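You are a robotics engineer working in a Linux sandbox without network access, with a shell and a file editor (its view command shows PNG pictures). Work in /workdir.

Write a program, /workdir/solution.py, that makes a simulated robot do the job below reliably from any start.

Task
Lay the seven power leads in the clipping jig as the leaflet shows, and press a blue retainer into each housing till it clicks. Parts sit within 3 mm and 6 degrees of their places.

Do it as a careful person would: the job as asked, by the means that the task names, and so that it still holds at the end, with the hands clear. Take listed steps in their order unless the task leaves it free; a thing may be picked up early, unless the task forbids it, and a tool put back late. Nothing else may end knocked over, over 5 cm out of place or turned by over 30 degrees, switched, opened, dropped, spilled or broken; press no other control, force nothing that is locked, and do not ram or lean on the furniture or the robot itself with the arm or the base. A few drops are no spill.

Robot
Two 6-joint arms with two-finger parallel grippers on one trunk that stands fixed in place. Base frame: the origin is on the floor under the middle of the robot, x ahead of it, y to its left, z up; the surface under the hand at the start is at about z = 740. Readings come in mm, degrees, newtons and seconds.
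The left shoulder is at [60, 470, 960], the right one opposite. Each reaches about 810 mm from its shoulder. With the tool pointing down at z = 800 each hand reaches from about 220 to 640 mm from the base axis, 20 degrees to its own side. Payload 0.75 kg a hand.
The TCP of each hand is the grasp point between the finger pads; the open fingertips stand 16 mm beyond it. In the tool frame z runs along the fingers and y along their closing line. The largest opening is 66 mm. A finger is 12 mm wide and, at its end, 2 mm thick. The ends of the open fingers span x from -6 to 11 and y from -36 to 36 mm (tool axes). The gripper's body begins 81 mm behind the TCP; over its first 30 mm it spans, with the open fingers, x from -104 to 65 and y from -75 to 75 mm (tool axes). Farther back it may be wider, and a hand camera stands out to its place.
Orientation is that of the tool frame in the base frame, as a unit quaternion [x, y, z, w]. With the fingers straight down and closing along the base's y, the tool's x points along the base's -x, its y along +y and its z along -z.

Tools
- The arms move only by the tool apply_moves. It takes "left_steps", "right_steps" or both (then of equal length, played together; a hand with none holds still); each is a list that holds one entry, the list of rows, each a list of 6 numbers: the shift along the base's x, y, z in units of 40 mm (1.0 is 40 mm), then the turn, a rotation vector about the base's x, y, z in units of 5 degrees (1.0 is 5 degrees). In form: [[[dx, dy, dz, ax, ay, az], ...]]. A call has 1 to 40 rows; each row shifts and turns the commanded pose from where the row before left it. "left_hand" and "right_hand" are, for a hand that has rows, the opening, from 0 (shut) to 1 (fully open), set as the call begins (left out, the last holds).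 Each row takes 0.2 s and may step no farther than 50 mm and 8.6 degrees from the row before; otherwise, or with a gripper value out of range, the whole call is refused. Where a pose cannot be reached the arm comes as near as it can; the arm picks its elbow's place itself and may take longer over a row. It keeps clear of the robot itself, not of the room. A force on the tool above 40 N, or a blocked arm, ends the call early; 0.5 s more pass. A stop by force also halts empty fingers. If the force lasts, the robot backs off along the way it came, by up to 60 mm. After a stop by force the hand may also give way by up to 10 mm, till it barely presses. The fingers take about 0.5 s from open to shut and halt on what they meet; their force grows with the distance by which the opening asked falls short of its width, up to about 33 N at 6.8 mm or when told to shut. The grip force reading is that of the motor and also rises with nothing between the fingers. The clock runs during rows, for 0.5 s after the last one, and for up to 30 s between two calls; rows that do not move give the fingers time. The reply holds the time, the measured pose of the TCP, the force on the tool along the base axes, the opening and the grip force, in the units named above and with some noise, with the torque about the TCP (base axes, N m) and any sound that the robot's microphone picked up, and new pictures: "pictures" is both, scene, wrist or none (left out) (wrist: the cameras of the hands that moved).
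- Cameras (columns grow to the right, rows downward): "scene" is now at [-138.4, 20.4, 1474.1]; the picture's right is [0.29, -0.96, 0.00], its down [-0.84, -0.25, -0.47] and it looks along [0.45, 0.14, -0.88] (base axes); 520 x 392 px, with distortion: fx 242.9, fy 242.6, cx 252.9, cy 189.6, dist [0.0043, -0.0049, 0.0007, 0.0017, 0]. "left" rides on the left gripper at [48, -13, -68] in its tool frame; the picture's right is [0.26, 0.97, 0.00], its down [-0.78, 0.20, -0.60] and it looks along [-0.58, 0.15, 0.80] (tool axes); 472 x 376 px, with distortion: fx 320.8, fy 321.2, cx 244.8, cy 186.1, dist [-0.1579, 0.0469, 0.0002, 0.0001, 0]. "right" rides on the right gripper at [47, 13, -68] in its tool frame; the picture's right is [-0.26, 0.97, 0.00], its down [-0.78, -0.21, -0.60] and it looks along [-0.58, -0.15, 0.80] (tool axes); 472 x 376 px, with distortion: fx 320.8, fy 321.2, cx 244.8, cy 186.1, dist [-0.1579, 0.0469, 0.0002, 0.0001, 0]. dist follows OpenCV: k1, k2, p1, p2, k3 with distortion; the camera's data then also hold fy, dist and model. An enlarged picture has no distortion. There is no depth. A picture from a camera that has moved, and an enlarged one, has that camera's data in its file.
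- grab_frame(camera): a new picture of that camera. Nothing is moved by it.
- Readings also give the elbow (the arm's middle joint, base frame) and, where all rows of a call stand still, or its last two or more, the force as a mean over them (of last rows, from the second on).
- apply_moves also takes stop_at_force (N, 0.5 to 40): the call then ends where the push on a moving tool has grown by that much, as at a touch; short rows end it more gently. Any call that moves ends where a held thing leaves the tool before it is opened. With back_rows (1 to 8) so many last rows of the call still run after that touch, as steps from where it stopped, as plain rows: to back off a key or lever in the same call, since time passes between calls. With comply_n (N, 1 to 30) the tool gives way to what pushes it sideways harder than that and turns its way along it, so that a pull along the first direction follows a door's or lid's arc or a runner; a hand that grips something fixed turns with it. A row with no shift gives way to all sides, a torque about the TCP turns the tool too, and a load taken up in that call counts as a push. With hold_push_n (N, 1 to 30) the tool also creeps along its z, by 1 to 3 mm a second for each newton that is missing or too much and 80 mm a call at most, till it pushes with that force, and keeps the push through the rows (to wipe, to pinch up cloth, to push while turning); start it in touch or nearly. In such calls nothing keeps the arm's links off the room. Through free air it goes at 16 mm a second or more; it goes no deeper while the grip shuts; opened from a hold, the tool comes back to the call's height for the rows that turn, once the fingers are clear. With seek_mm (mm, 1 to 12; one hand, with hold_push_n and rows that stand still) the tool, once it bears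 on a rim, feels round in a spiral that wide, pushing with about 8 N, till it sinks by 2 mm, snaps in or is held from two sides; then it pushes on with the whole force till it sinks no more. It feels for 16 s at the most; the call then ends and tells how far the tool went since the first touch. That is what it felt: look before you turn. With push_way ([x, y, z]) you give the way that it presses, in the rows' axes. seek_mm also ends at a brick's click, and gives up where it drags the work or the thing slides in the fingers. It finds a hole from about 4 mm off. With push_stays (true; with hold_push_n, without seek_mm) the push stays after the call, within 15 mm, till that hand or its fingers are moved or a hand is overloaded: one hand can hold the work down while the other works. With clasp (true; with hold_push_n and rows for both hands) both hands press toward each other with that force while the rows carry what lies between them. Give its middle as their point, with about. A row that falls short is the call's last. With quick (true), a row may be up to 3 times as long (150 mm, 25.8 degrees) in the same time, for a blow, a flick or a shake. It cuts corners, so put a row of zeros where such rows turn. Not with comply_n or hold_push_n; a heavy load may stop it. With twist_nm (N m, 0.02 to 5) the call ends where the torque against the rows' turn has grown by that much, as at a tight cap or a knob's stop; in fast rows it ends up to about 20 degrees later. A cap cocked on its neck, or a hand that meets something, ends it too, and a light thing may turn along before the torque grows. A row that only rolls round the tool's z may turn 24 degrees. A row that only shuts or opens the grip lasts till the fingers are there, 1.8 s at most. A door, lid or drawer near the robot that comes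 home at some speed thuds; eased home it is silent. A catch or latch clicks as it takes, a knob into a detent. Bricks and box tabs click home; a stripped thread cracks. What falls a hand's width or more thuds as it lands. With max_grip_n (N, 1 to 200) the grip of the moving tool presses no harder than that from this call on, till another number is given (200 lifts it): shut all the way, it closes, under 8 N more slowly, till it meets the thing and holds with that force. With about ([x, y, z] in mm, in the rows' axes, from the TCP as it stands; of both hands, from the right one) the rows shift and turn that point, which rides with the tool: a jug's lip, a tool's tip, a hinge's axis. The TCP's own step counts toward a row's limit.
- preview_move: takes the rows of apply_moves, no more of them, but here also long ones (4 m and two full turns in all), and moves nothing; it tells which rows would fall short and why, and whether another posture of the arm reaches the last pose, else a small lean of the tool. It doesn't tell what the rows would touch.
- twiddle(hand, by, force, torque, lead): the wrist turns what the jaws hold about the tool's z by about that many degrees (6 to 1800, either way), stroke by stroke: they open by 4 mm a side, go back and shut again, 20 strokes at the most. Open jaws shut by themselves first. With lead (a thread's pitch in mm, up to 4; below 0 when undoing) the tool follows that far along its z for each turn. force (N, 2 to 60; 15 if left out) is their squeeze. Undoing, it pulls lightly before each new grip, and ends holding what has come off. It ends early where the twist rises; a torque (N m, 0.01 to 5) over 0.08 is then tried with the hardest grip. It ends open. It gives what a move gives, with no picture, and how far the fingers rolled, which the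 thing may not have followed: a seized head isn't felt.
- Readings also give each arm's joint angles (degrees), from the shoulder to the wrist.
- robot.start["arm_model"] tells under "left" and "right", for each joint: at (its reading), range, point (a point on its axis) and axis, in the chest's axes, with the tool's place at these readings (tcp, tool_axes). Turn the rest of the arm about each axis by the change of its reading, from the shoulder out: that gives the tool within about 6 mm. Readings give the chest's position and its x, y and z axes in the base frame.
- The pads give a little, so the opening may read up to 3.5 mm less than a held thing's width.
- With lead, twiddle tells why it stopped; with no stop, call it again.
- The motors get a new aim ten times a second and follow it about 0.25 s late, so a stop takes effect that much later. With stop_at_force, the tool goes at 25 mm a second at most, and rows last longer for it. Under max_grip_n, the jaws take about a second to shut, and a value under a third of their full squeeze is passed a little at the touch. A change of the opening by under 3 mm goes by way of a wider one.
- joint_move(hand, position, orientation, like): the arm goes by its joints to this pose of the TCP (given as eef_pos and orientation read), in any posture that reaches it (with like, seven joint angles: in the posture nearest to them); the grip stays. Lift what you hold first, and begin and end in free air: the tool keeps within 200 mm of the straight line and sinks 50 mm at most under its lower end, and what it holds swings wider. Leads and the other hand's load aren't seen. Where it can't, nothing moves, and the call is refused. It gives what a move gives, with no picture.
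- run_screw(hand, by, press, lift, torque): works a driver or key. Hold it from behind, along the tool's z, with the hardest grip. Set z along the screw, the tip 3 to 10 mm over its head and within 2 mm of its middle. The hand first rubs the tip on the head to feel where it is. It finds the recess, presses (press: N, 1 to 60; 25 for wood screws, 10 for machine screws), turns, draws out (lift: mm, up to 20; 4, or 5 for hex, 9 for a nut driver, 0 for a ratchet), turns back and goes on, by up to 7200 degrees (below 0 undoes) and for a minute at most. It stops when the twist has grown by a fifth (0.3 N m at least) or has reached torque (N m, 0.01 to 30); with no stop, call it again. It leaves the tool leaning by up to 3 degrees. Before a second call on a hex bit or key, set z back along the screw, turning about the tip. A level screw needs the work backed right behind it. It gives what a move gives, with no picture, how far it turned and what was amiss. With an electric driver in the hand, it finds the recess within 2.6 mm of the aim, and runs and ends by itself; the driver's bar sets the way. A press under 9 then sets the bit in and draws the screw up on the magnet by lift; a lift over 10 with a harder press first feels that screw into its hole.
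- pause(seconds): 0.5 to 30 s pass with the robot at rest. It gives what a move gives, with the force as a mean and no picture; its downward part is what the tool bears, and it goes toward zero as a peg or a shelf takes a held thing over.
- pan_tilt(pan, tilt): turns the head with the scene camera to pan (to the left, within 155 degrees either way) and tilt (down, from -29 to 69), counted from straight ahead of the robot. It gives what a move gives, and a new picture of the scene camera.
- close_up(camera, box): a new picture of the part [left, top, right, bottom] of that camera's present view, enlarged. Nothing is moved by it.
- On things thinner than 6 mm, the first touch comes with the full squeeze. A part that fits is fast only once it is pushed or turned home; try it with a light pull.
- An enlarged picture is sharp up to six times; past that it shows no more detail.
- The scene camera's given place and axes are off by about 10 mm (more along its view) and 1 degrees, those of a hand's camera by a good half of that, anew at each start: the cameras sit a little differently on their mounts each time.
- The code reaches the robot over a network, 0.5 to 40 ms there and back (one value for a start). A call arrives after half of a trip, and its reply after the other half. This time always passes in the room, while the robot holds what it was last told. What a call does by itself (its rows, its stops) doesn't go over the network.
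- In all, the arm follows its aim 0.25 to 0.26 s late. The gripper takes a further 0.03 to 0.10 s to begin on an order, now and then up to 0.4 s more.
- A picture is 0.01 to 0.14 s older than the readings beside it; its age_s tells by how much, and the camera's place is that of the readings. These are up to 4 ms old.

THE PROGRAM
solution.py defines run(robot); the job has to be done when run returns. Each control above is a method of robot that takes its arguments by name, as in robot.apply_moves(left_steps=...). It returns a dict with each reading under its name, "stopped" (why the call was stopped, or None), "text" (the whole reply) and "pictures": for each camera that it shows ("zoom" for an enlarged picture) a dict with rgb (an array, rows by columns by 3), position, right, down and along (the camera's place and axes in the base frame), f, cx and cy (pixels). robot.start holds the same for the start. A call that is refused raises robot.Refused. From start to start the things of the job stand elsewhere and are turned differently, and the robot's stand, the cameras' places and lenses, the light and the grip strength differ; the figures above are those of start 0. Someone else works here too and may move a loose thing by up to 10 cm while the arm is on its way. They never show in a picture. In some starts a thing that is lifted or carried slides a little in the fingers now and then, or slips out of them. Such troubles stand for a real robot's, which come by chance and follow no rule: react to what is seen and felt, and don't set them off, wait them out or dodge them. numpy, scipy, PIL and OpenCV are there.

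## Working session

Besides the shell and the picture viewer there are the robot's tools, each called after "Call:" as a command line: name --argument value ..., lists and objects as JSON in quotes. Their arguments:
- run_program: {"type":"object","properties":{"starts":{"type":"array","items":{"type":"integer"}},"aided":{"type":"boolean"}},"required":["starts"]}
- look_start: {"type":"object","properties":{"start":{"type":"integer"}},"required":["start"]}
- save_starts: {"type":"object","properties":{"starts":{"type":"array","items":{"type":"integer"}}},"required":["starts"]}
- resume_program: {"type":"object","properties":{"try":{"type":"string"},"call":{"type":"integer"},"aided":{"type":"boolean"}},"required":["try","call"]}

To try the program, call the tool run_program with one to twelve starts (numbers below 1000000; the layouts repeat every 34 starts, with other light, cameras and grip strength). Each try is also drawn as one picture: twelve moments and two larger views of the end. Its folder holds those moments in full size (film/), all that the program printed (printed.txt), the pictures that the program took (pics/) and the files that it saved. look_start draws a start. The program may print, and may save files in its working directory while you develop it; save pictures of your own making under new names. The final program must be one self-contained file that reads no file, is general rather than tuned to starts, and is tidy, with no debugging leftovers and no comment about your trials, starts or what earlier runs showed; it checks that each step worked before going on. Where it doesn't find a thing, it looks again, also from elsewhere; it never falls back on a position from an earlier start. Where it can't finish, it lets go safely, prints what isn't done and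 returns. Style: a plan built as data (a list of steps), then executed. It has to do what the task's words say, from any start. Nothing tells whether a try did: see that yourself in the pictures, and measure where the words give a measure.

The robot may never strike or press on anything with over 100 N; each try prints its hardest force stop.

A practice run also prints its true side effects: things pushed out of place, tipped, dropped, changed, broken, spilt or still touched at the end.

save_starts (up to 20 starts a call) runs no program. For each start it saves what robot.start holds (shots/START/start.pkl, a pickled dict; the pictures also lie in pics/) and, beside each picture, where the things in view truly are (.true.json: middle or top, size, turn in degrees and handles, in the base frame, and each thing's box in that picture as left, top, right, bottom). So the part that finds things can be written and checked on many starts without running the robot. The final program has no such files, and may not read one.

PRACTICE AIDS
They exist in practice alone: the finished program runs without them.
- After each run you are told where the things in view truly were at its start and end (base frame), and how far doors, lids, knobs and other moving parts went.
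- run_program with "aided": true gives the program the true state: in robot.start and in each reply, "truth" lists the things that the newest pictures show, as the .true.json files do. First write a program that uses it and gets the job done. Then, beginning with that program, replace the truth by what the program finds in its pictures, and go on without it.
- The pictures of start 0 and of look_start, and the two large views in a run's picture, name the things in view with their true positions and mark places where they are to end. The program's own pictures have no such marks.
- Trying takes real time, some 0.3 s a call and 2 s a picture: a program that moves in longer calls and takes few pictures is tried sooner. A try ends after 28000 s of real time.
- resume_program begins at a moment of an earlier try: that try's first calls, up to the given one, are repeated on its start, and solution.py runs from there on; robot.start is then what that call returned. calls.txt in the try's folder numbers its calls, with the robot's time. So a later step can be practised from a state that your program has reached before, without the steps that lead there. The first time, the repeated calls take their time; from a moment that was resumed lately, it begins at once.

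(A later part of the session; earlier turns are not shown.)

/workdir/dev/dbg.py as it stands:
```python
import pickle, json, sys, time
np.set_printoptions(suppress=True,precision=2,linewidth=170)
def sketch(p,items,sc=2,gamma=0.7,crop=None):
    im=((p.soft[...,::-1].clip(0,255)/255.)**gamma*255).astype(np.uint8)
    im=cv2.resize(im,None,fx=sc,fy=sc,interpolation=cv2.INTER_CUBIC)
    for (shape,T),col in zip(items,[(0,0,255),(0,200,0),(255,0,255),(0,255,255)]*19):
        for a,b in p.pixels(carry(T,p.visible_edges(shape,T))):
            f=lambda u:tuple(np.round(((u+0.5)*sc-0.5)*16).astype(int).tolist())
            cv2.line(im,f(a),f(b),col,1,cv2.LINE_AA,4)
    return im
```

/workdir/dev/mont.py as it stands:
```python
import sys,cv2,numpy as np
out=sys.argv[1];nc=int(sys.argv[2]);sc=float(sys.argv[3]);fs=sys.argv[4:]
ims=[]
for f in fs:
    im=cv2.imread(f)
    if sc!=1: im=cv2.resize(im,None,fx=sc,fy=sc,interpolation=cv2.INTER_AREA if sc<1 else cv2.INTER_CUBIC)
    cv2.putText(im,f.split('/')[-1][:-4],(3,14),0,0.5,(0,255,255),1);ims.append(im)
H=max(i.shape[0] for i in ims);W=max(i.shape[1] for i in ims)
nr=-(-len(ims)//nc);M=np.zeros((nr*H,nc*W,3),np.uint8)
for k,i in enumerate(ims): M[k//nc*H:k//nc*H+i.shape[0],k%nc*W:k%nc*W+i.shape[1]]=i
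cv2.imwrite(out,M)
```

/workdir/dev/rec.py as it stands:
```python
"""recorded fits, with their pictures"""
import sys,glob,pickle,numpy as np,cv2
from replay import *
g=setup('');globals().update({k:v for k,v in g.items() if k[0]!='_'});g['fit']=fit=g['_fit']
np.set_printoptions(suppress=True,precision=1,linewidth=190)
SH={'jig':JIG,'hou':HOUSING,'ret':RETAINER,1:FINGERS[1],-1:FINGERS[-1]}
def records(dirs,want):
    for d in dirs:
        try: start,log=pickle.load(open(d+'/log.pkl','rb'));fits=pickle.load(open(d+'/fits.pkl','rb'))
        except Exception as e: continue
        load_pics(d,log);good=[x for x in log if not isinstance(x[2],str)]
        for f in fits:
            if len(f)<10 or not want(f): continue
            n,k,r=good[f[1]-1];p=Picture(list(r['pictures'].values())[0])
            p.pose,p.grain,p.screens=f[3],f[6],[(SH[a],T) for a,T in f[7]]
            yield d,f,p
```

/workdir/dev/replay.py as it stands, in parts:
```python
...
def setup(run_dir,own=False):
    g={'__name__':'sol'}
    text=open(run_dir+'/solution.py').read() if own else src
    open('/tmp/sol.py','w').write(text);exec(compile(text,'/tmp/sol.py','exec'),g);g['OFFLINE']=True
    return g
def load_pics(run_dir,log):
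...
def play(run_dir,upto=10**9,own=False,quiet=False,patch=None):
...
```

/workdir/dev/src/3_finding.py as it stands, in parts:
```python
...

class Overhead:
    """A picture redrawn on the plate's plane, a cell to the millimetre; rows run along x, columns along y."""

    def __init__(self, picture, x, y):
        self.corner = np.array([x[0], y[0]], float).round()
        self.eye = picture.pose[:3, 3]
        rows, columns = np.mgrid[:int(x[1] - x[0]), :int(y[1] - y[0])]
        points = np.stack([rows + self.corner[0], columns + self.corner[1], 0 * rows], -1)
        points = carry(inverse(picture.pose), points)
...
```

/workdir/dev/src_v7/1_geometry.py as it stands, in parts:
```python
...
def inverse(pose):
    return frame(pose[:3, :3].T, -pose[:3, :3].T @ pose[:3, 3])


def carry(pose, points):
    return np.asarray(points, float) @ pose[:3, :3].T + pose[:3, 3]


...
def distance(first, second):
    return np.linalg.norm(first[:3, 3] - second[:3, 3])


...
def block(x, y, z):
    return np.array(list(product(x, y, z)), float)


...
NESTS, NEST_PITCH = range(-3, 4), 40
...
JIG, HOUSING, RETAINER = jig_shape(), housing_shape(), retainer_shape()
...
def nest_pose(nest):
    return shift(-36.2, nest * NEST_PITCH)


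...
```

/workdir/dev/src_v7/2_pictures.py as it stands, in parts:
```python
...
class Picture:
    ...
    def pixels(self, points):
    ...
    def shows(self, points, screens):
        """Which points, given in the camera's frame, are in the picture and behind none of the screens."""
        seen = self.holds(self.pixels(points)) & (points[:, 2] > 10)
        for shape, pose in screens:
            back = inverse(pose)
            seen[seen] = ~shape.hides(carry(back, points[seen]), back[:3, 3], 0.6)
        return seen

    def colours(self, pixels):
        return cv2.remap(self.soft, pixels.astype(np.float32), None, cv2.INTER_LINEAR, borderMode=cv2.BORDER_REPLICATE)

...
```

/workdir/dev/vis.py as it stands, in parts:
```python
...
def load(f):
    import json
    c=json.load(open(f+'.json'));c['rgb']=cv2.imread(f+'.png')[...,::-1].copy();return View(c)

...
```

```bash
cd /workdir/runs; grep -E 'approach|sight lead|^[a-z]+: |survey|EXPECTED|inspect|put_down|spotted' 032_start21/printed.txt | cut -c1-200 | sed -n 1,48p; echo; grep -B8 -A2 '^calibrate:' 032_start22/printed.txt | cut -c1-170;  grep -c '^[a-z]*: ' 032_start23/printed.txt
```

```text
   0.0 survey call 0
   4.7    sight lead 0.98(23,-195,0) 0.97(9,194,6) 0.97(-86,-324,-17) 0.96(-20,-260,-9) 0.96(-18,315,39) 0.96(-174,260,13) 0.94(-174,-271,32)
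  38.3 approach left lead [-18. 315.  -8.   0.   0.  39.] cost 0.0 grasp [  0. -25.   0.] skew 0 end [-36. 120.   0.   0.   0.   0.]  stretch 407 454 call 40
  44.5    sight lead 0.80(-17,316,39)
  44.5    spotted [-16.76 316.63  -8.28   0.48  -0.56  38.76] True
  68.2 approach left lead [-174.  260.   -8.    0.    0.   13.] cost 0.0 grasp [  0. -25.   0.] skew 0 end [-36.  80.   0.   0.   0.   0.]  stretch 273 483 call 64
  74.8    sight lead 0.66(-175,258,13)
  74.8    spotted [-176.27  257.85   -6.59   -0.     -0.5    13.63] True
  97.7 approach left lead [  9. 194.  -8.   0.   0.   6.] cost 0.0 grasp [  0. -25.   0.] skew 0 end [-36.  40.   0.   0.   0.   0.]  stretch 452 512 call 88
 103.2    sight lead 0.70(10,195,6)
 103.2    spotted [ 10.59 194.96  -7.63   0.02  -0.49   6.89] True
 128.0 approach right lead [ -86. -324.   -8.    0.    0.  -17.] cost 0.0 grasp [  0. -25.   0.] skew 0 end [ -36. -120.    0.    0.    0.    0.]  stretch 356 513 call 114
 135.9    sight lead 0.72(-86,-323,-19)
 135.9    spotted [ -87.41 -323.01   -8.22    0.3    -0.32  -17.38] True
 160.2 approach right lead [-174. -271.   -8.    0.    0.   32.] cost 14.8 grasp [  0. -45.   0.] skew 0 end [-36.   0.   0.   0.   0.   0.]  stretch 232 581 call 140
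 167.6    sight lead
lay: the lead is not where it was seen
 167.6 survey call 145
 177.1    sight lead 0.99(-36,79,0) 0.99(-36,120,0) 0.98(-36,40,0) 0.98(23,-195,0) 0.97(-19,-259,-11) 0.86(-37,-121,0) 0.60(-172,-162,22)
 177.1 approach right lead [  23. -195.   -8.    0.    0.    0.] cost 13.2 grasp [  0. -45.   0.] skew 0 end [-36.   0.   0.   0.   0.   0.]  stretch 462 581 call 154
 182.7    sight lead 0.98(24,-195,0)
 182.7    spotted [  23.66 -195.34   -8.39    0.1    -0.06    0.96] True
 210.1 approach right lead [ -19. -259.   -8.    0.    0.  -11.] cost 0.0 grasp [  0. -25.   0.] skew 0 end [-36. -80.   0.   0.   0.   0.]  stretch 442 544 call 180
 215.5    sight lead 0.77(-22,-259,-13)
 215.5    spotted [ -20.49 -259.15   -8.45    0.32   -0.28  -11.6 ] True
 240.0 approach right lead [-172. -162.   -8.    0.    0.   22.] cost 0.0 grasp [  0. -25.   0.] skew 0 end [-36. -40.   0.   0.   0.   0.]  stretch 376 576 call 205
 245.7    sight lead
lay: the lead is not where it was seen
 245.7 survey call 210
 253.6    sight lead 0.99(-36,79,0) 0.99(-36,120,0) 0.99(-36,1,0) 0.98(-36,40,0) 0.97(-36,-79,0) 0.88(-36,-121,0) 0.60(-172,-162,22)
 253.6 approach right lead [-172. -162.   -8.    0.    0.   22.] cost 3.1 grasp [  0. -35.   0.] skew 0 end [-36. -40.   0.   0.   0.   0.]  stretch 352 559 call 219
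 259.2    sight lead 0.57(-170,-157,15)
lay: the lead is not where it was seen
 259.2 survey call 223
 271.6    sight lead 0.99(-36,79,0) 0.99(-36,120,0) 0.99(-36,1,0) 0.98(-36,40,0) 0.97(-36,-79,0) 0.87(-36,-121,0) 0.60(-172,-162,22)
 271.6 approach right lead [-172. -162.   -8.    0.    0.   22.] cost 5.0 grasp [  0. -45.   0.] skew 0 end [-36. -40.   0.   0.   0.   0.]  stretch 333 546 call 232
 277.7    sight lead
lay: the lead is not where it was seen
 277.7 survey call 236
 286.2    sight lead 0.99(-36,79,0) 0.99(-36,1,0) 0.99(-36,120,0) 0.98(-36,40,0) 0.97(-36,-79,0) 0.86(-37,-121,0) 0.60(-172,-162,22)
 291.0    sight lead 0.98(-36,37,0) 0.98(-36,118,0) 0.97(-36,-2,0) 0.97(-36,78,-2)
 293.6    sight lead
 296.3    sight lead
 298.6    sight lead
 303.0    sight lead
 305.3    sight lead 0.63(-37,-126,2)
 309.8    sight lead
 315.1    sight lead

  20.1    fit#9 call 24 jig sup 0.84/365 d [ 0.33 -0.9  -0.43 -0.05  0.03 -0.04] chi 0.8
  20.1 calibrate left call 24
  21.8   mv r tip [-129.9  -98.2   79.2] err [ 1.3 -0.4 -0.8] b [0. 0. 0.] F [ 1.  3. -5.] w 66.1
  25.0    fit#10 call 28 fingers sup 0.97/40 d [ 4.55  2.59  3.14 -0.02 -0.06  0.23] chi 1.1
  27.5    fit#11 call 31 jig sup 0.79/690 d [ 6.39 -8.51  2.28  3.44 -1.95 -4.31] chi 1.7
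  27.5    fit#12 call 31 jig sup 0.70/590 d [  5.45 -47.95  -2.53   4.42  -2.38  -3.58] chi 3.4
  27.5    fit#13 call 31 jig sup 0.68/677 d [ 7.11 -5.28  2.5   3.31 -2.73 -4.26] chi 1.7
  31.2    fit#14 call 34 jig sup 0.54/320 d [ 0.28 -5.48 -9.43  1.21  0.47 -1.01] chi 1.8
calibrate: the left hand's camera does not show the jig where it should be
  31.2 recover call 34
  31.2 calibrate left call 34
  34.8    fit#15 call 38 fingers sup 1.00/40 d [ 0.05  0.03 -0.14  0.09 -0.08  0.05] chi 0.3
  37.3    fit#16 call 41 jig sup 0.78/607 d [ 1.33 -6.69 -2.59  3.88 -1.12 -4.25] chi 1.7
  37.3    fit#17 call 41 jig sup 0.76/476 d [ -1.56 -46.44  -5.16   3.93  -1.34  -4.16] chi 3.2
  37.3    fit#18 call 41 jig sup 0.70/719 d [ 4.29 33.04  0.27  3.92 -1.39 -4.16] chi 2.1
  40.9    fit#19 call 44 jig sup 0.64/129 d [-4.41 -7.07 -0.5   0.38  0.05 -0.2 ] chi 1.2
calibrate: the left hand's camera does not show the jig where it should be
  40.9 recover call 44
  40.9 calibrate left call 44
0
```

```bash
cd /workdir/dev; n=$(grep -n 'approach right lead \[ -86' ../runs/032_start21/printed.txt | head -1 | cut -d: -f1); sed -n "$n,$((n+34))p" ../runs/032_start21/printed.txt | grep -v 'fit#' | cut -c1-170; cat > t_pic.py <<'E'
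"""python3 t_pic.py RUN first last [camera] -> prints picture files of those calls"""
import sys,pickle
from replay import load_pics
d=sys.argv[1];start,log=pickle.load(open(d+'/log.pkl','rb'));load_pics(d,log)
good=[x for x in log if not isinstance(x[2],str)]
print(*[p['file'] for n,k,r in good[int(sys.argv[2])-1:int(sys.argv[3])] for c,p in r.get('pictures',{}).items() if len(sys.argv)<5 or c in sys.argv[4]])
E
python3 t_pic.py ../runs/032_start21 114 153; python3 mont.py /tmp/m.png 3 0.8 $(python3 t_pic.py ../runs/032_start21 114 145 right) 
```

```text
 128.0 approach right lead [ -86. -324.   -8.    0.    0.  -17.] cost 0.0 grasp [  0. -25.   0.] skew 0 end [ -36. -120.    0.    0.    0.    0.]  stretch 356 513 call 11
 130.7   mv l tip [-45.2  41.2  80.5] err [ 0.2 -0.9  0.5] b [ 0.3  1.5 -0.2] F [ 0.  0. -6.] w 53.2
 135.9   mv r tip [ -97.6 -321.4   43.3] err [-0.4 -1.  -1.6] b [0. 0. 0.] F [0. 0. 3.] w 53.0
 135.9    sight lead 0.72(-86,-323,-19)
 135.9    measured [ -87.41 -323.01   -8.22    0.3    -0.32  -17.38]
 135.9    spotted [ -87.41 -323.01   -8.22    0.3    -0.32  -17.38] True
 138.6   mv r tip [ -87.4 -323.2   17.1] err [-0.3  0.1 -0.3] b [-0.2 -0.6 -0.8] F [-3. -3.  4.] w 32.0
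 138.6    measured [ -87.71 -323.35   -8.23    0.08   -0.23  -17.44]
 140.6   mv r tip [ -81.6 -325.7    4.9] err [-0.5 -0.3  0.5] b [-0.4 -0.5 -1. ] F [-4. -3.  4.] w 32.0
 144.1   mv r tip [ -78.  -324.5   43.2] err [3.2 1.2 1.8] b [-0.7 -0.7 -0.7] F [ 3.  3. -6.] w 21.2 held [ -84.  -322.1   30.     0.1   -0.5  -17.6]
 148.0   mv r tip [ -77.4 -120.6   40.4] err [ 0.6 -0.6 -0.2] b [ 1.  -0.   0.2] F [-5. -8.  2.] w 21.2 held [ -84.4 -120.6   27.8   -0.     0.    -0.1]
 149.8   mv r tip [ -39.7 -120.3   32.7] err [-0.5 -0.3  0.1] b [ 1.3 -0.3  0.1] F [-7. -7.  1.] w 21.2 held [ -46.7 -120.4   20.1   -0.2    0.    -0.1]
 151.8   mv r tip [ -34.7 -119.7   24.8] err [-1.3  0.2 -0. ] b [ 1.  -0.5  0.2] F [-6. -6.  3.] w 21.2 held [ -41.5 -119.8   12.    -0.    -0.     0.2]
 152.8   mv r tip [ -31.9 -119.4   21.4] err [-1.5  0.5 -0.5] b [ 0.3 -0.4  0.1] F [-6. -6.  2.] w 21.2 held [ -38.7 -119.5    8.5   -0.1   -0.     0.1]
 153.5   mv r tip [ -30.8 -120.1   21.2] err [-0.4 -0.2 -0.7] b [-0.5 -0.1 -0.1] F [-7. -7.  2.] w 21.2 held [ -37.6 -120.2    8.4   -0.1    0.     0.1]
 154.9   mv r tip [ -29.2 -119.7   13.4] err [0.9 0.2 2.1] b [-0.8 -0.3 -0.5] F [-5. -4.  3.] w 21.2 held [ -36.1 -119.8    0.6    0.     0.1    0.3]
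 159.1   mv r tip [ -44.9 -120.5   48.9] err [ 1.1 -0.4 -0.6] b [-0.8 -0.3 -0.5] F [ 7.  7. -4.] w 36.2
 160.2 examined -3 1 
 160.2 lay 0 call 140
 160.2 approach right lead [-174. -271.   -8.    0.    0.   32.] cost 14.8 grasp [  0. -45.   0.] skew 0 end [-36.   0.   0.   0.   0.   0.]  stretch 232 581 call 140
 162.9   mv r tip [ -45.6 -120.3   79.8] err [ 0.7  0.9 -0.2] b [-0.2 -0.5 -0.8] F [ 1.  1. -5.] w 53.2
 167.6   mv r tip [-166.7 -267.3   40.4] err [ 1.  -0.6 -1. ] b [0. 0. 0.] F [-2. -2.  6.] w 53.2
 167.6    sight lead
../runs/032_start21/pics/133_zoom.png ../runs/032_start21/pics/139_right.png ../runs/032_start21/pics/140_zoom.png ../runs/032_start21/pics/143_zoom.png ../runs/032_start21/pics/147_zoom.png ../runs/032_start21/pics/151_right.png ../runs/032_start21/pics/152_zoom.png ../runs/032_start21/pics/162_right.png ../runs/032_start21/pics/163_zoom.png ../runs/032_start21/pics/168_right.png ../runs/032_start21/pics/169_zoom.png ../runs/032_start21/pics/173_scene.png ../runs/032_start21/pics/174_zoom.png ../runs/032_start21/pics/175_zoom.png ../runs/032_start21/pics/176_zoom.png ../runs/032_start21/pics/177_zoom.png ../runs/032_start21/pics/178_zoom.png
```

View /tmp/m.png

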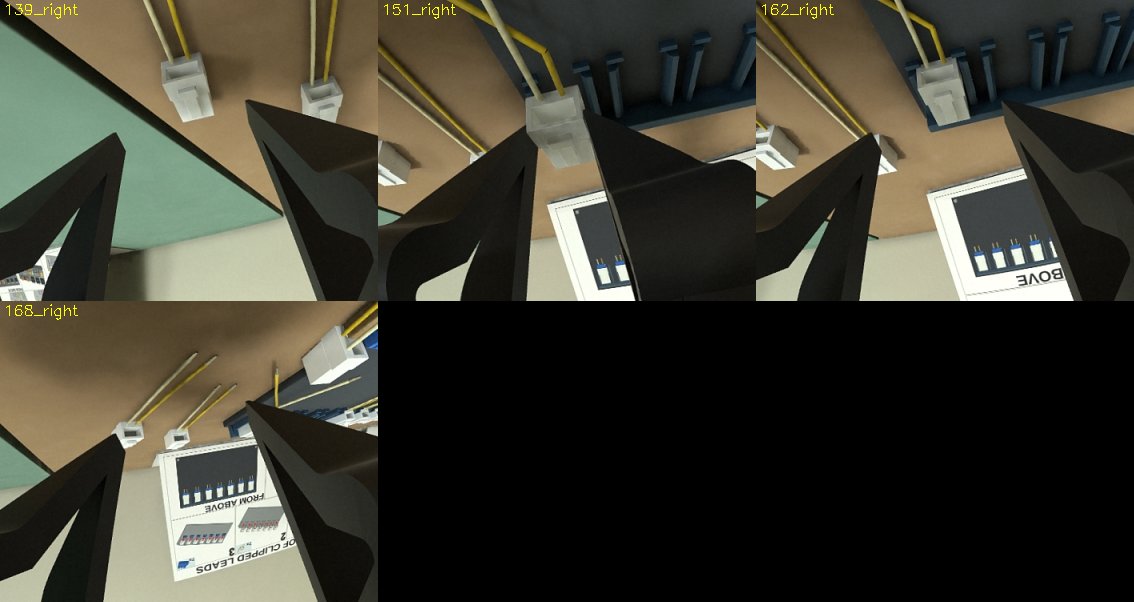

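```bash
cd /workdir/dev; python3 - <<'E'
from replay import *
import cv2,numpy as np
out=[]
for upto in (10,153):
    keep=[]
    def patch(g):
        O=g['Overhead'];J=g['Job'];ts=J.take_stock
        def take(s,o): ts(s,o);keep.append(o)
        J.take_stock=take
        st=g['stitch']
        def stitch(t):
            p=st(t);keep.append(p);return p
        g['stitch']=stitch
    g,job,log=play('../runs/032_start21',upto,quiet=True,patch=patch) if upto==10 else (g,job,log)
    if upto==10: pose=job.scene_pose
    good=[x for x in log if not isinstance(x[2],str)]
    p=g['stitch']([x[2]['pictures']['zoom'] for x in good[upto-6:upto]]);p.pose=pose
    rows,cols=np.mgrid[:600,:640]
    pts=np.stack([-(rows/2)+0,-(cols/2)-70,0*rows-6],-1)
    px=p.pixels(g['carry'](g['inverse'](pose),pts)).astype(np.float32)
    out.append(cv2.remap(p.soft,px,None,cv2.INTER_CUBIC)[...,::-1])
cv2.imwrite('/tmp/m.png',np.hstack(out))
E
```

```text
Traceback (most recent call last):
  File "<stdin>", line 17, in <module>
KeyError: 'zoom'
```

View /tmp/m.png

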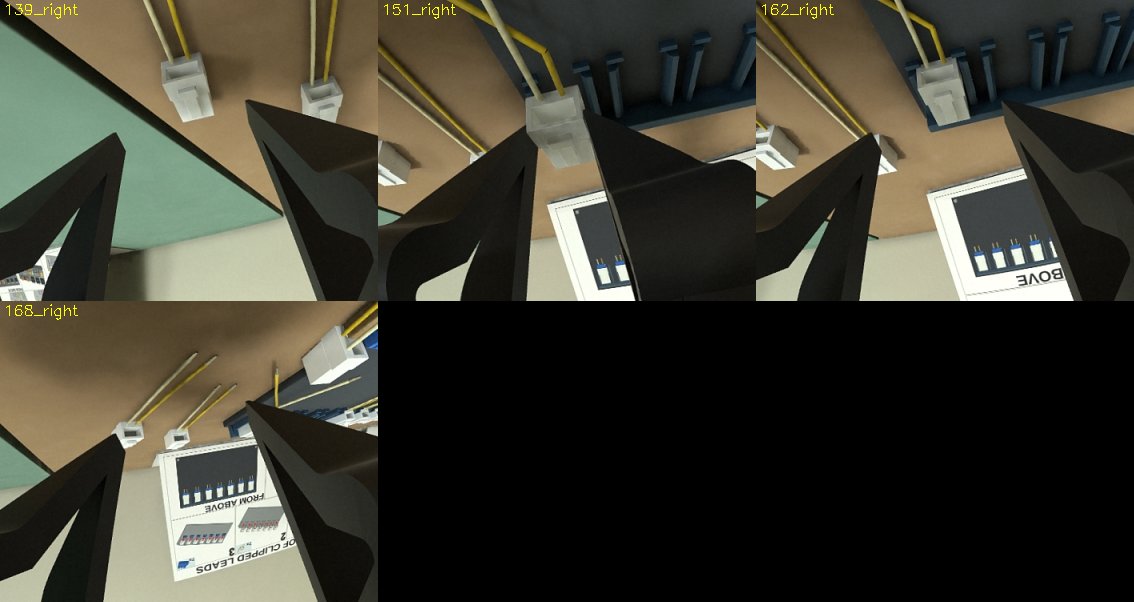

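```bash
cd /workdir/dev; cat > t_top.py <<'E'
"""python3 t_top.py RUN x0 x1 y0 y1 survey-indices... : top views from the recorded surveys"""
from replay import *
import cv2,numpy as np
def surveys(d):
    g,job,log=play(d,12,quiet=True)
    good=[x for x in log if not isinstance(x[2],str)]
    for i,x in enumerate(good):
        if x[0]=='grab_frame' and x[1]['camera']=='scene' and i+7<=len(good):
            p=g['stitch']([y[2]['pictures']['zoom'] for y in good[i+1:i+7]]);p.pose=job.scene_pose;yield g,p
def top(g,p,x0,x1,y0,y1,s=2):
    rows,cols=np.mgrid[:int((x1-x0)*s),:int((y1-y0)*s)]
    pts=np.stack([x1-rows/s,y1-cols/s,0*rows-6],-1)
    px=p.pixels(g['carry'](g['inverse'](p.pose),pts)).astype(np.float32)
    return cv2.remap(p.soft,px,None,cv2.INTER_CUBIC)[...,::-1]
if __name__=='__main__':
    S=list(surveys(sys.argv[1]));box=[float(v) for v in sys.argv[2:6]]
    cv2.imwrite('/tmp/m.png',np.hstack([top(*S[int(k)],*box) for k in sys.argv[6:]]))
E
python3 t_top.py ../runs/032_start21 -300 20 -380 -80 0 1
```

```text
[ WARN:0@6.885] global loadsave.cpp:1063 imwrite_ Unsupported depth image for selected encoder is fallbacked to CV_8U.
```

View /tmp/m.png

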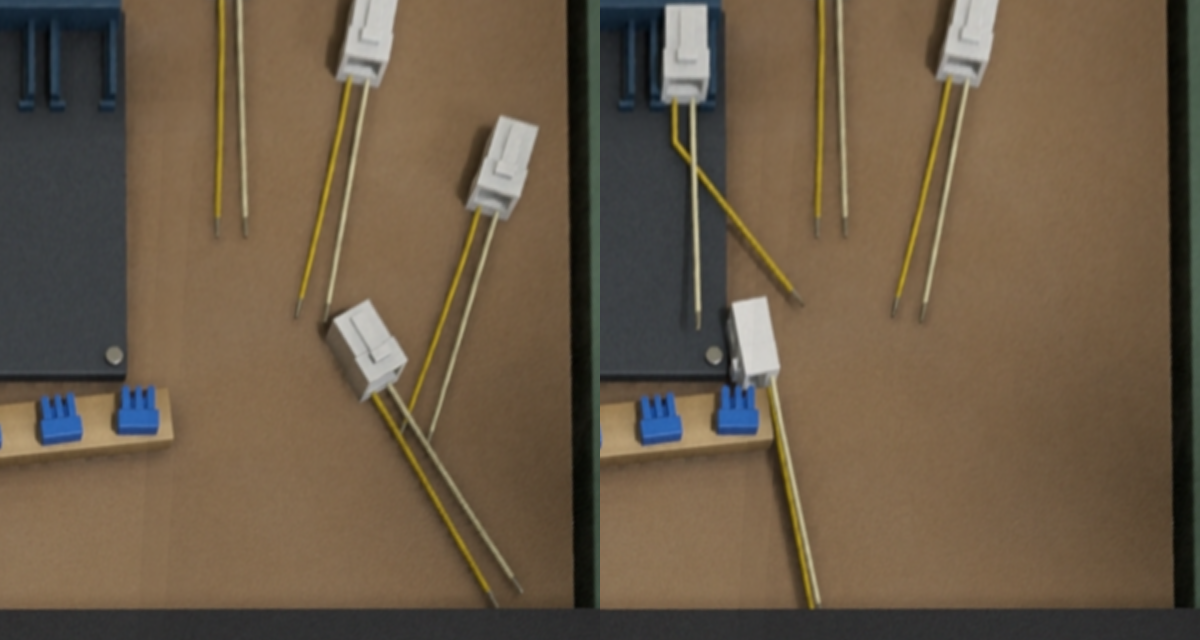

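```bash
cd /workdir/dev; cat > layouts.py <<'E'
import json,numpy as np
LAY={}
for L in range(20):
    th=[]
    for c in ('scene','left','right'):
        for t in json.load(open(f'/workdir/shots/{L}/pics/000_{c}.true.json'))['things']:
            if t['name']=='power lead' and not any(t['centre']==u['centre'] for u in th): th.append(t)
    LAY[L]=[(*t['centre'],t['yaw']) for t in th]
more={20:"493 325 750 -91 634 333 750 -95 532 434 750 -56 573 -30 750 -85 499 -78 750 -104 586 -105 750 -79 610 -171 750 -91",
21:"523 240 750 -83 336 305 750 -77 494 364 750 -51 538 -150 750 -89 335 -220 751 -60 493 -215 750 -101 426 -280 750 -107",
22:"408 312 750 -121 539 347 750 -114 521 439 750 -120 531 -67 750 -105 373 -60 750 -60 521 -124 750 -107 358 -142 750 -70",
23:"643 227 750 -75 585 283 750 -83 703 336 750 -114 475 -133 750 -70 614 -194 750 -92 595 -241 750 -96 507 -276 750 -89",
24:"603 333 750 -101 591 382 750 -87 548 449 750 -78 534 -37 750 -75 501 -93 750 -92 642 -174 750 -63 538 -146 750 -93",
25:"491 225 750 -98 365 279 750 -106 381 381 750 -66 470 -138 750 -104 310 -169 750 -74 423 -218 750 -79 426 -273 750 -74",
26:"586 204 750 -103 515 269 750 -76 639 379 750 -68 619 -117 750 -88 487 -145 750 -87 643 -205 750 -61 510 -254 750 -54"}
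for k,v in more.items(): LAY[k]=[tuple(r) for r in np.array(v.split(),float).reshape(7,4)]
def outline(l):
    x,y,z,yaw=l;h=np.radians(yaw+90);R=np.array([[np.cos(h),-np.sin(h)],[np.sin(h),np.cos(h)]])
    s=np.linspace(0,118,60)
    wires=np.vstack([np.c_[-s,k*(4.5+s/40)] for k in(-1,1)]);box=np.array([(a,b) for a in np.linspace(0,36,19) for b in np.linspace(-11,11,12)])
    P=np.vstack([wires,box]);return P,(P-(6.5,0))@R.T+(x,y)
if __name__=='__main__':
    from scipy.spatial.distance import cdist
    for L,ls in LAY.items():
        O=[outline(l) for l in ls]
        for i in range(7):
            for j in range(i):
                D=cdist(O[i][1],O[j][1]);a,b=np.unravel_index(D.argmin(),D.shape)
                if D.min()<9: print(L,i,j,'gap %.1f'%D.min(),'at',O[i][0][a].round(),O[j][0][b].round(),'z',ls[i][2],ls[j][2])
E
python3 layouts.py; cd ../runs; grep -B5 'examined -1' 032_start21/printed.txt | grep -v mv | cut -c1-150 | head -14; cd ../dev;  python3 mont.py /tmp/m.png 3 0.5 ../runs/032_start22/fit01[1469].jpg ../runs/032_start22/fit02[14].jpg; grep 'fit#2[0-7] ' ../runs/032_start22/printed.txt
```

```text
0 5 4 gap 7.2 at [-118.    7.] [ 22. -11.] z 750.0 750.0
1 6 5 gap 2.7 at [ 36. -11.] [-54.   6.] z 750.0 750.0
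2 1 0 gap 6.2 at [-34.  -5.] [-118.    7.] z 750.0 750.0
5 2 1 gap 8.5 at [-110.    7.] [  0. -11.] z 750.0 750.0
8 6 4 gap 8.7 at [-78.   6.] [  0. -11.] z 750.0 750.0
10 1 0 gap 5.0 at [-106.   -7.] [ 0. 11.] z 750.0 750.0
10 4 3 gap 7.0 at [36. 11.] [-106.   -7.] z 750.0 750.0
13 5 4 gap 1.3 at [-94.   7.] [  0. -11.] z 750.0 750.0
14 6 5 gap 2.2 at [30. 11.] [-118.   -7.] z 750.0 750.0
15 6 4 gap 7.8 at [-118.    7.] [-98.  -7.] z 750.0 750.0
18 5 4 gap 3.3 at [-72.   6.] [ 36. -11.] z 750.0 750.0
20 1 0 gap 0.6 at [-104.   -7.] [36. 11.] z 750.0 750.0
21 6 4 gap 0.8 at [-112.    7.] [-20.  -5.] z 750.0 751.0
24 1 0 gap 5.2 at [-104.   -7.] [-118.    7.] z 750.0 750.0
24 4 3 gap 7.1 at [-80.   6.] [-118.   -7.] z 750.0 750.0
26 4 3 gap 4.8 at [16. 11.] [-118.   -7.] z 750.0 750.0
26 6 5 gap 5.0 at [ 20. -11.] [-118.    7.] z 750.0 750.0
 678.9 inspect -1 call 667
 682.1    fit#269 call 670 jig sup 0.91/329 d [-0.07 -0.01 -0.28  0.02  0.02  0.  ] chi 0.5
 682.1    fit#270 call 671 hou sup 0.76/108 d [ 0.02  0.03 -0.    0.01  0.01  0.24] chi 0.3
 682.1    fit#271 call 671 hou sup 0.78/117 d [ 0.02  0.55 -1.64  5.73 -0.16 -2.58] chi 2.3
 682.1 examined -1 1 EXPECTED 0
--
 736.3   lean 10 tip [-20.  -25.1  12.3] F [-6.  3.  2.] held [-13.3 -24.6   9.6  -0.1  -1.    1.8]
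 740.8    fit#290 call 734 jig sup 0.89/282 d [ 0.32 -0.08  0.25  0.02 -0.07 -0.04] chi 0.6
 740.8    fit#291 call 735 hou sup 0.67/86 d [-1.03 -0.9  -0.05  0.07  0.04 -2.07] chi 3.7
 740.8    fit#292 call 735 hou sup 0.80/82 d [-0.71 -1.27 -1.06 -1.06  0.82 -2.66] chi 2.1
 740.8 examined -1 1 EXPECTED 2
--
 852.5 inspect -1 call 859
 855.8    fit#305 call 862 jig sup 0.84/244 d [ 0.2   0.27 -0.04  0.05 -0.03  0.01] chi 0.5
  44.7    fit#20 call 48 fingers sup 1.00/40 d [-0.05  0.02  0.14 -0.02 -0.06  0.01] chi 0.1
  47.0    fit#21 call 51 jig sup 0.79/725 d [ 9.82 -8.68  5.56  3.66 -1.5  -3.86] chi 1.7
  47.0    fit#22 call 51 jig sup 0.75/666 d [  6.01 -48.8    4.64   2.71  -1.69  -4.48] chi 2.9
  47.0    fit#23 call 51 jig sup 0.74/778 d [13.06 31.17  7.87  3.81 -2.74 -3.73] chi 2.1
  50.6    fit#24 call 54 jig sup 0.78/398 d [-5.78 -5.82 -2.07  1.21 -0.3  -1.43] chi 1.3
  53.5    fit#25 call 57 jig sup 0.82/777 d [ 0.09  0.56  1.61 -0.11 -0.34 -0.08] chi 0.5
  55.9    fit#26 call 60 jig sup 0.85/524 d [ 0.04 -0.34  0.62  0.   -0.    0.  ] chi 0.7
  65.4    fit#27 call 72 hou sup 0.77/130 d [-3.02 -0.59  2.08  0.45 -0.28  0.44] chi 0.6
```

View /tmp/m.png

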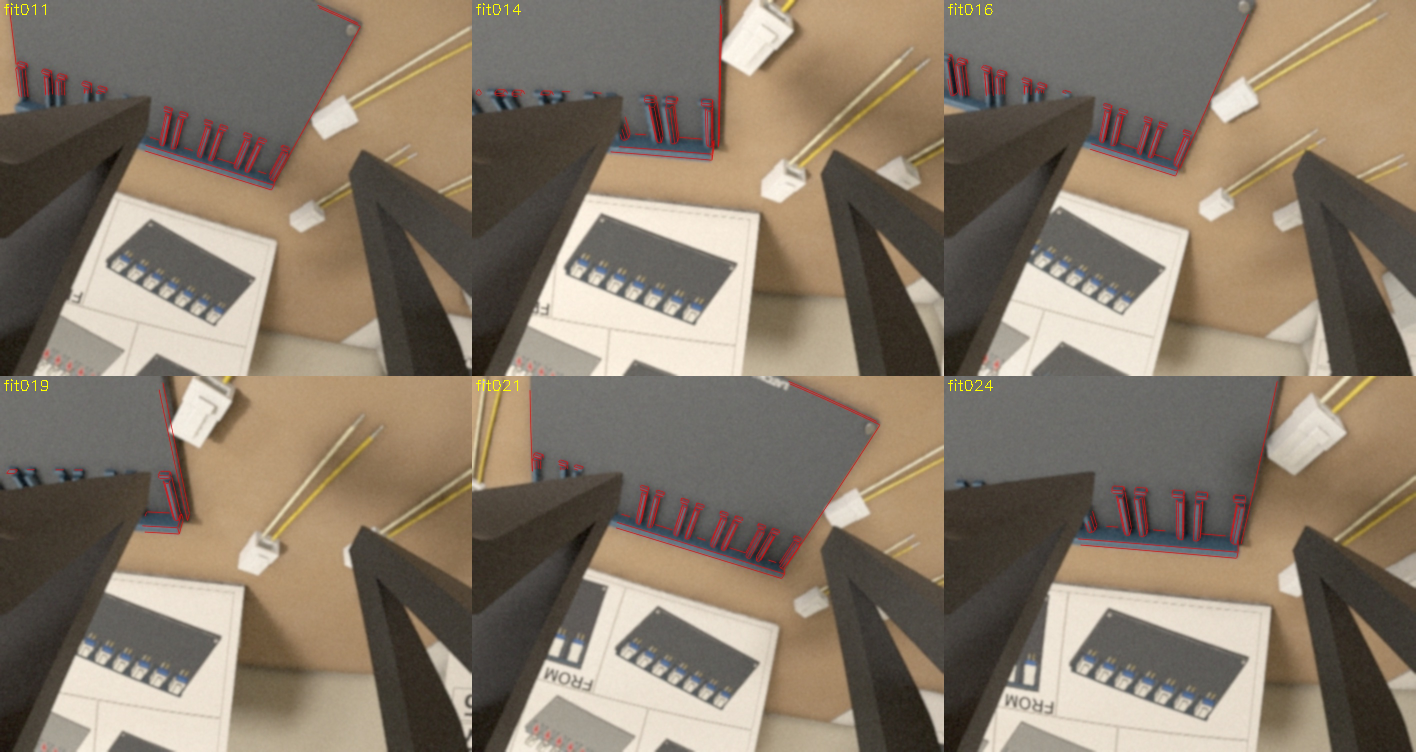

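```bash
cd /workdir/runs/031_start23; ls pics | grep scene.png; n=$(ls pics | grep scene.png | tail -1 | cut -d_ -f1); ls pics/*.png | sed 's/pics\///' | sort -n | awk -F_ -v n=$n '$1+0>n-14 && $1+0<n+8' | tr '\n' ' '; cd ../../dev; python3 - <<'E'
from replay import *
import json,cv2,numpy as np
g=setup('')
d='../runs/031_start23/pics/'
def pic(f):
    j=json.load(open(f[:-4]+'.json'));j['rgb']=cv2.imread(f)[...,::-1];return j
files=sorted(glob.glob(d+'*.png'),key=lambda f:int(os.path.basename(f).split('_')[0]))
sc=[i for i,f in enumerate(files) if f.endswith('scene.png')][2:]
out=[]
for i in sc:
    p=g['stitch']([pic(f) for f in files[i+1:i+7]]);out.append(p.soft[150:650,100:1300,::-1])
print([files[sc[-1]-k] for k in (1,2,3,4)])
cv2.imwrite('/tmp/m.png',np.vstack(out).astype(np.uint8))
E
```

```text
000_scene.png
003_scene.png
004_scene.png
330_scene.png
622_scene.png
610_right.png 611_zoom.png 612_right.png 613_zoom.png 617_right.png 618_zoom.png 622_scene.png 623_zoom.png 624_zoom.png 625_zoom.png 626_zoom.png 627_zoom.png 628_zoom.png ['../runs/031_start23/pics/618_zoom.png', '../runs/031_start23/pics/617_right.png', '../runs/031_start23/pics/613_zoom.png', '../runs/031_start23/pics/612_right.png']
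```

View /tmp/m.png

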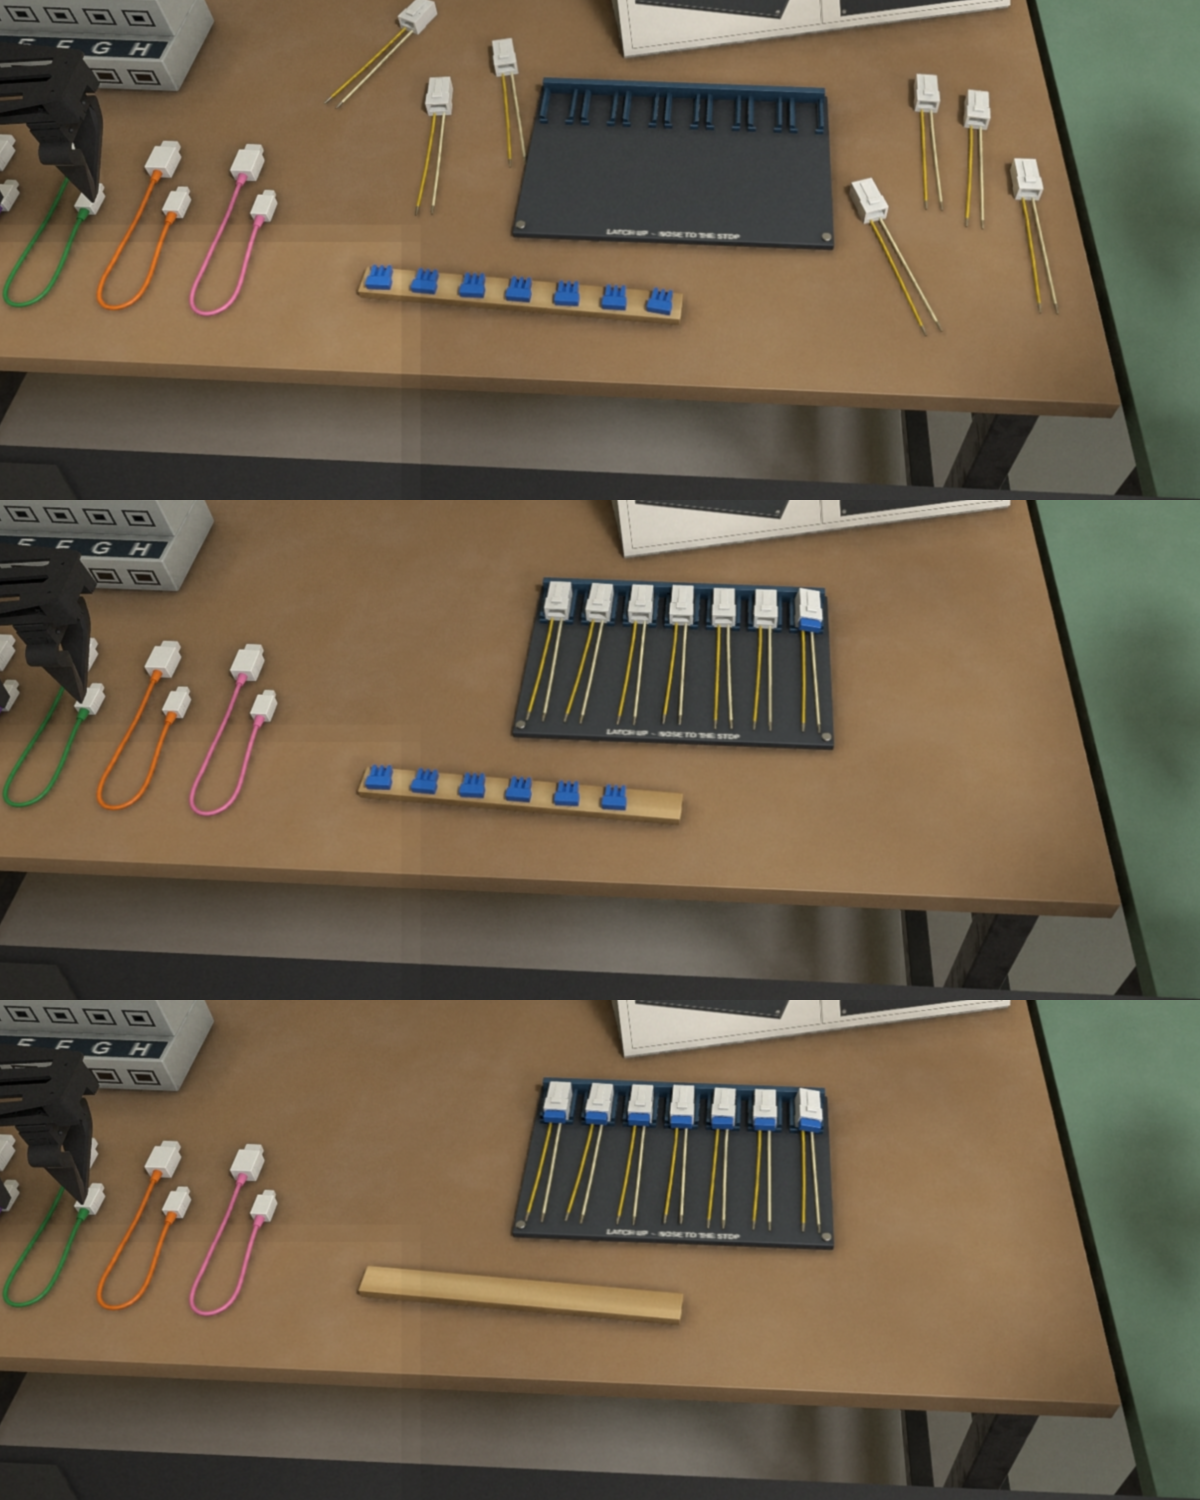

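```bash
cd /workdir/runs/031_start23; ls pics/*.png | sed 's/pics\///' | sort -n | awk -F_ '($1+0>318 && $1+0<330)||($1+0>336 && $1+0<350)||($1+0>560 && $1+0<660)' | tr '\n' ' '; cd ../../dev; python3 mont.py /tmp/m.png 3 0.9 $(ls ../runs/031_start23/pics/*zoom.png | awk -F/ '{split($NF,a,"_"); n=a[1]+0; if((n>320&&n<330)||(n>337&&n<345)||(n>596&&n<620)) print n, $0}' | sort -n | cut -d' ' -f2)
```

```text
326_right.png 327_zoom.png 339_right.png 340_zoom.png 342_zoom.png 346_zoom.png 349_right.png 574_left.png 575_zoom.png 578_left.png 579_zoom.png 582_left.png 583_zoom.png 586_left.png 587_zoom.png 591_left.png 592_zoom.png 595_left.png 596_zoom.png 602_right.png 603_zoom.png 606_right.png 607_zoom.png 610_right.png 611_zoom.png 612_right.png 613_zoom.png 617_right.png 618_zoom.png 622_scene.png 623_zoom.png 624_zoom.png 625_zoom.png 626_zoom.png 627_zoom.png 628_zoom.png 632_right.png 633_zoom.png 634_right.png 635_zoom.png 639_right.png 640_zoom.png 642_zoom.png 648_zoom.png 651_right.png 652_zoom.png 
```

View /tmp/m.png

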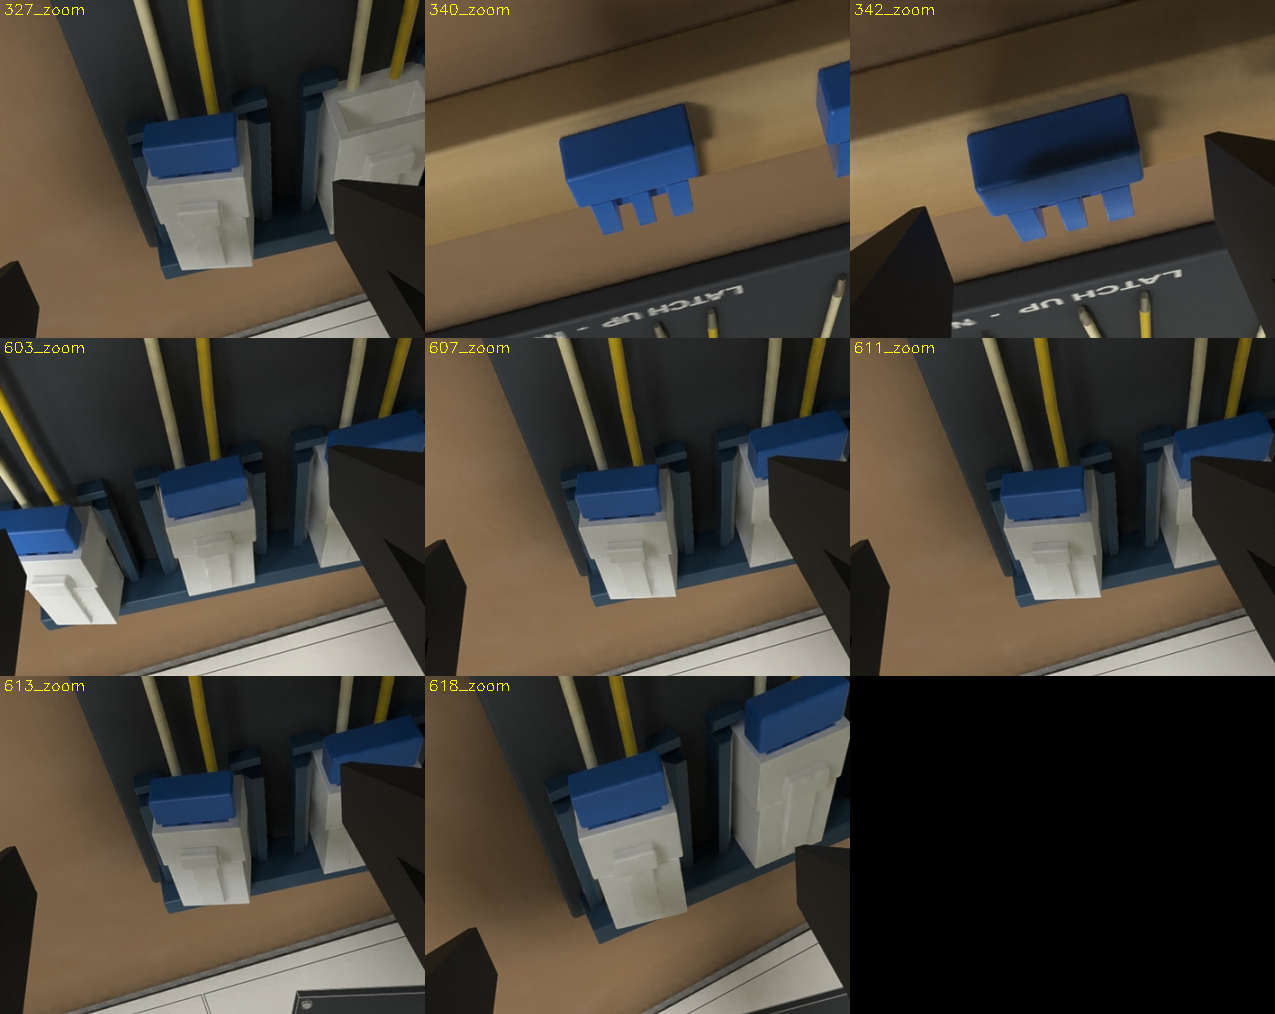

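```bash
cd /workdir/dev; cat > t_white.py <<'E'
from rec import *
dirs=sorted(glob.glob('../runs/0[23][0289]_start*'))[::1]
R=[]
for d,f,p in records([d for d in dirs if d[8:11] in('028','029','030','032')],lambda f:f[2]=='hou' and f[8] in('examine','<genexpr>')):
    if f[0]%2: continue
    back=inverse(p.pose)
    for nest in NESTS:
        T=back@nest_pose(nest)
        pts=carry(T,block((36.2,),(-5,0,5),(7,)));rails=carry(T,block((6,18,30),(-14.5,14.5),(7.3,)))
        if not p.shows(pts,p.screens[:2]).all(): continue
        ok=p.shows(rails,p.screens[:2])
        if ok.sum()<4: continue
        there=any(s is HOUSING and distance(at,T)<3 for s,at in p.screens)
        own=distance(f[5],T)<3
        if not own and (there or any(s is HOUSING and distance(at,T)<43 for s,at in p.screens) and d[8:]!='032_start21'): continue
        a=p.colours(p.pixels(pts[None]))[0];b=p.colours(p.pixels(rails[ok][None]))[0]
        R.append((own and not(d[8:]=='032_start21' and nest==-1 or d[8:]=='028_start75' and f[9]<0.6),(np.median(a[:,0])+10)/(b[:,0].min()+10),np.median(a[:,0]),np.median((a[:,2]-a[:,0])/(a[:,2]+a[:,0]+30)),d[8:],f[0],nest))
for w in(True,False):
    S=sorted([r for r in R if r[0]==w],key=lambda r:r[1]*(1 if w else -1));print(w,len(S))
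    for k in(1,2,3): print(np.percentile([r[k] for r in S],[0,1,5,50,95,99,100]).round(2).tolist())
    for r in S[:5]: print('  ',np.round(r[1:4],2).tolist(),r[4:])
E
time python3 t_white.py
```

```text
True 801
[3.07, 3.44, 3.76, 4.72, 5.62, 5.88, 7.85]
[110.53, 119.31, 129.93, 167.63, 226.87, 246.37, 254.98]
[-0.14, -0.13, -0.1, -0.04, 0.02, 0.03, 0.05]
   [3.069999933242798, 142.35000610351562, -0.05000000074505806] ('032_start21', 276, -3)
   [3.1700000762939453, 125.61000061035156, -0.03999999910593033] ('029_start110', 94, -1)
   [3.25, 143.19000244140625, -0.05000000074505806] ('032_start21', 274, -2)
   [3.2699999809265137, 138.47999572753906, -0.05000000074505806] ('032_start21', 310, -2)
   [3.319999933242798, 138.72000122070312, -0.05000000074505806] ('032_start21', 312, -3)
False 33
[0.54, 0.55, 0.57, 0.65, 0.9, 1.54, 1.72]
[13.21, 13.63, 15.93, 25.17, 31.66, 35.23, 36.78]
[0.21, 0.21, 0.23, 0.28, 0.33, 0.34, 0.34]
   [1.7200000286102295, 29.489999771118164, 0.33000001311302185] ('032_start21', 306, -1)
   [1.159999966621399, 18.3799991607666, 0.33000001311302185] ('032_start21', 292, -1)
   [0.7200000286102295, 25.360000610351562, 0.3100000023841858] ('030_start102', 64, -1)
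   [0.7099999785423279, 30.489999771118164, 0.30000001192092896] ('029_start110', 70, -1)
   [0.6899999976158142, 22.700000762939453, 0.27000001072883606] ('029_start87', 76, -1)
real	0m41.184s
user	0m33.836s
sys	0m1.525s
```

```bash
cd /workdir/dev; cat t_cal.py | head -30; for r in 028 029 030 032; do for d in ../runs/${r}_*; do awk '/ lay /{exit} /fit#/ && $5=="jig"{split($7,a,"/"); if($4!=last && $4>12) printf "%s ", $7; last=$4} END{print ""}' $d/printed.txt; done; done | python3 -c "
import sys,numpy as np
R=[l.split() for l in sys.stdin];R=[r for r in R if len(r)==8]
S=np.array([[[float(v) for v in x.split('/')] for x in r] for r in R]).reshape(-1,4,2)
print(len(S));print(np.percentile(S[:,:,0],[0,5,50],axis=0));print(np.percentile(S[:,:,1],[0,5,50],axis=0))"
```

```text
import sys,io,contextlib,re
from replay import *
for d in sys.argv[1:]:
    b=io.StringIO()
    with contextlib.redirect_stdout(b): g,job,log=play(d,40)
    out=[]
    for l in b.getvalue().splitlines():
        t=l.split()
        if 'calibrate' in l: out.append('|' if 'call' in l else 'FAIL')
        if 'jig sup' in l and int(t[3])>10: out.append(t[6][:4]+':'+t[-1])
    print(d[-11:],*out,flush=True)
74
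[[0.63   0.72   0.68   0.75  ]
 [0.7295 0.7465 0.8    0.77  ]
 [0.83   0.815  0.87   0.83  ]]
[[531.   241.   240.   297.  ]
 [567.6  274.95 296.55 357.95]
 [713.5  350.5  738.   404.5 ]]
```

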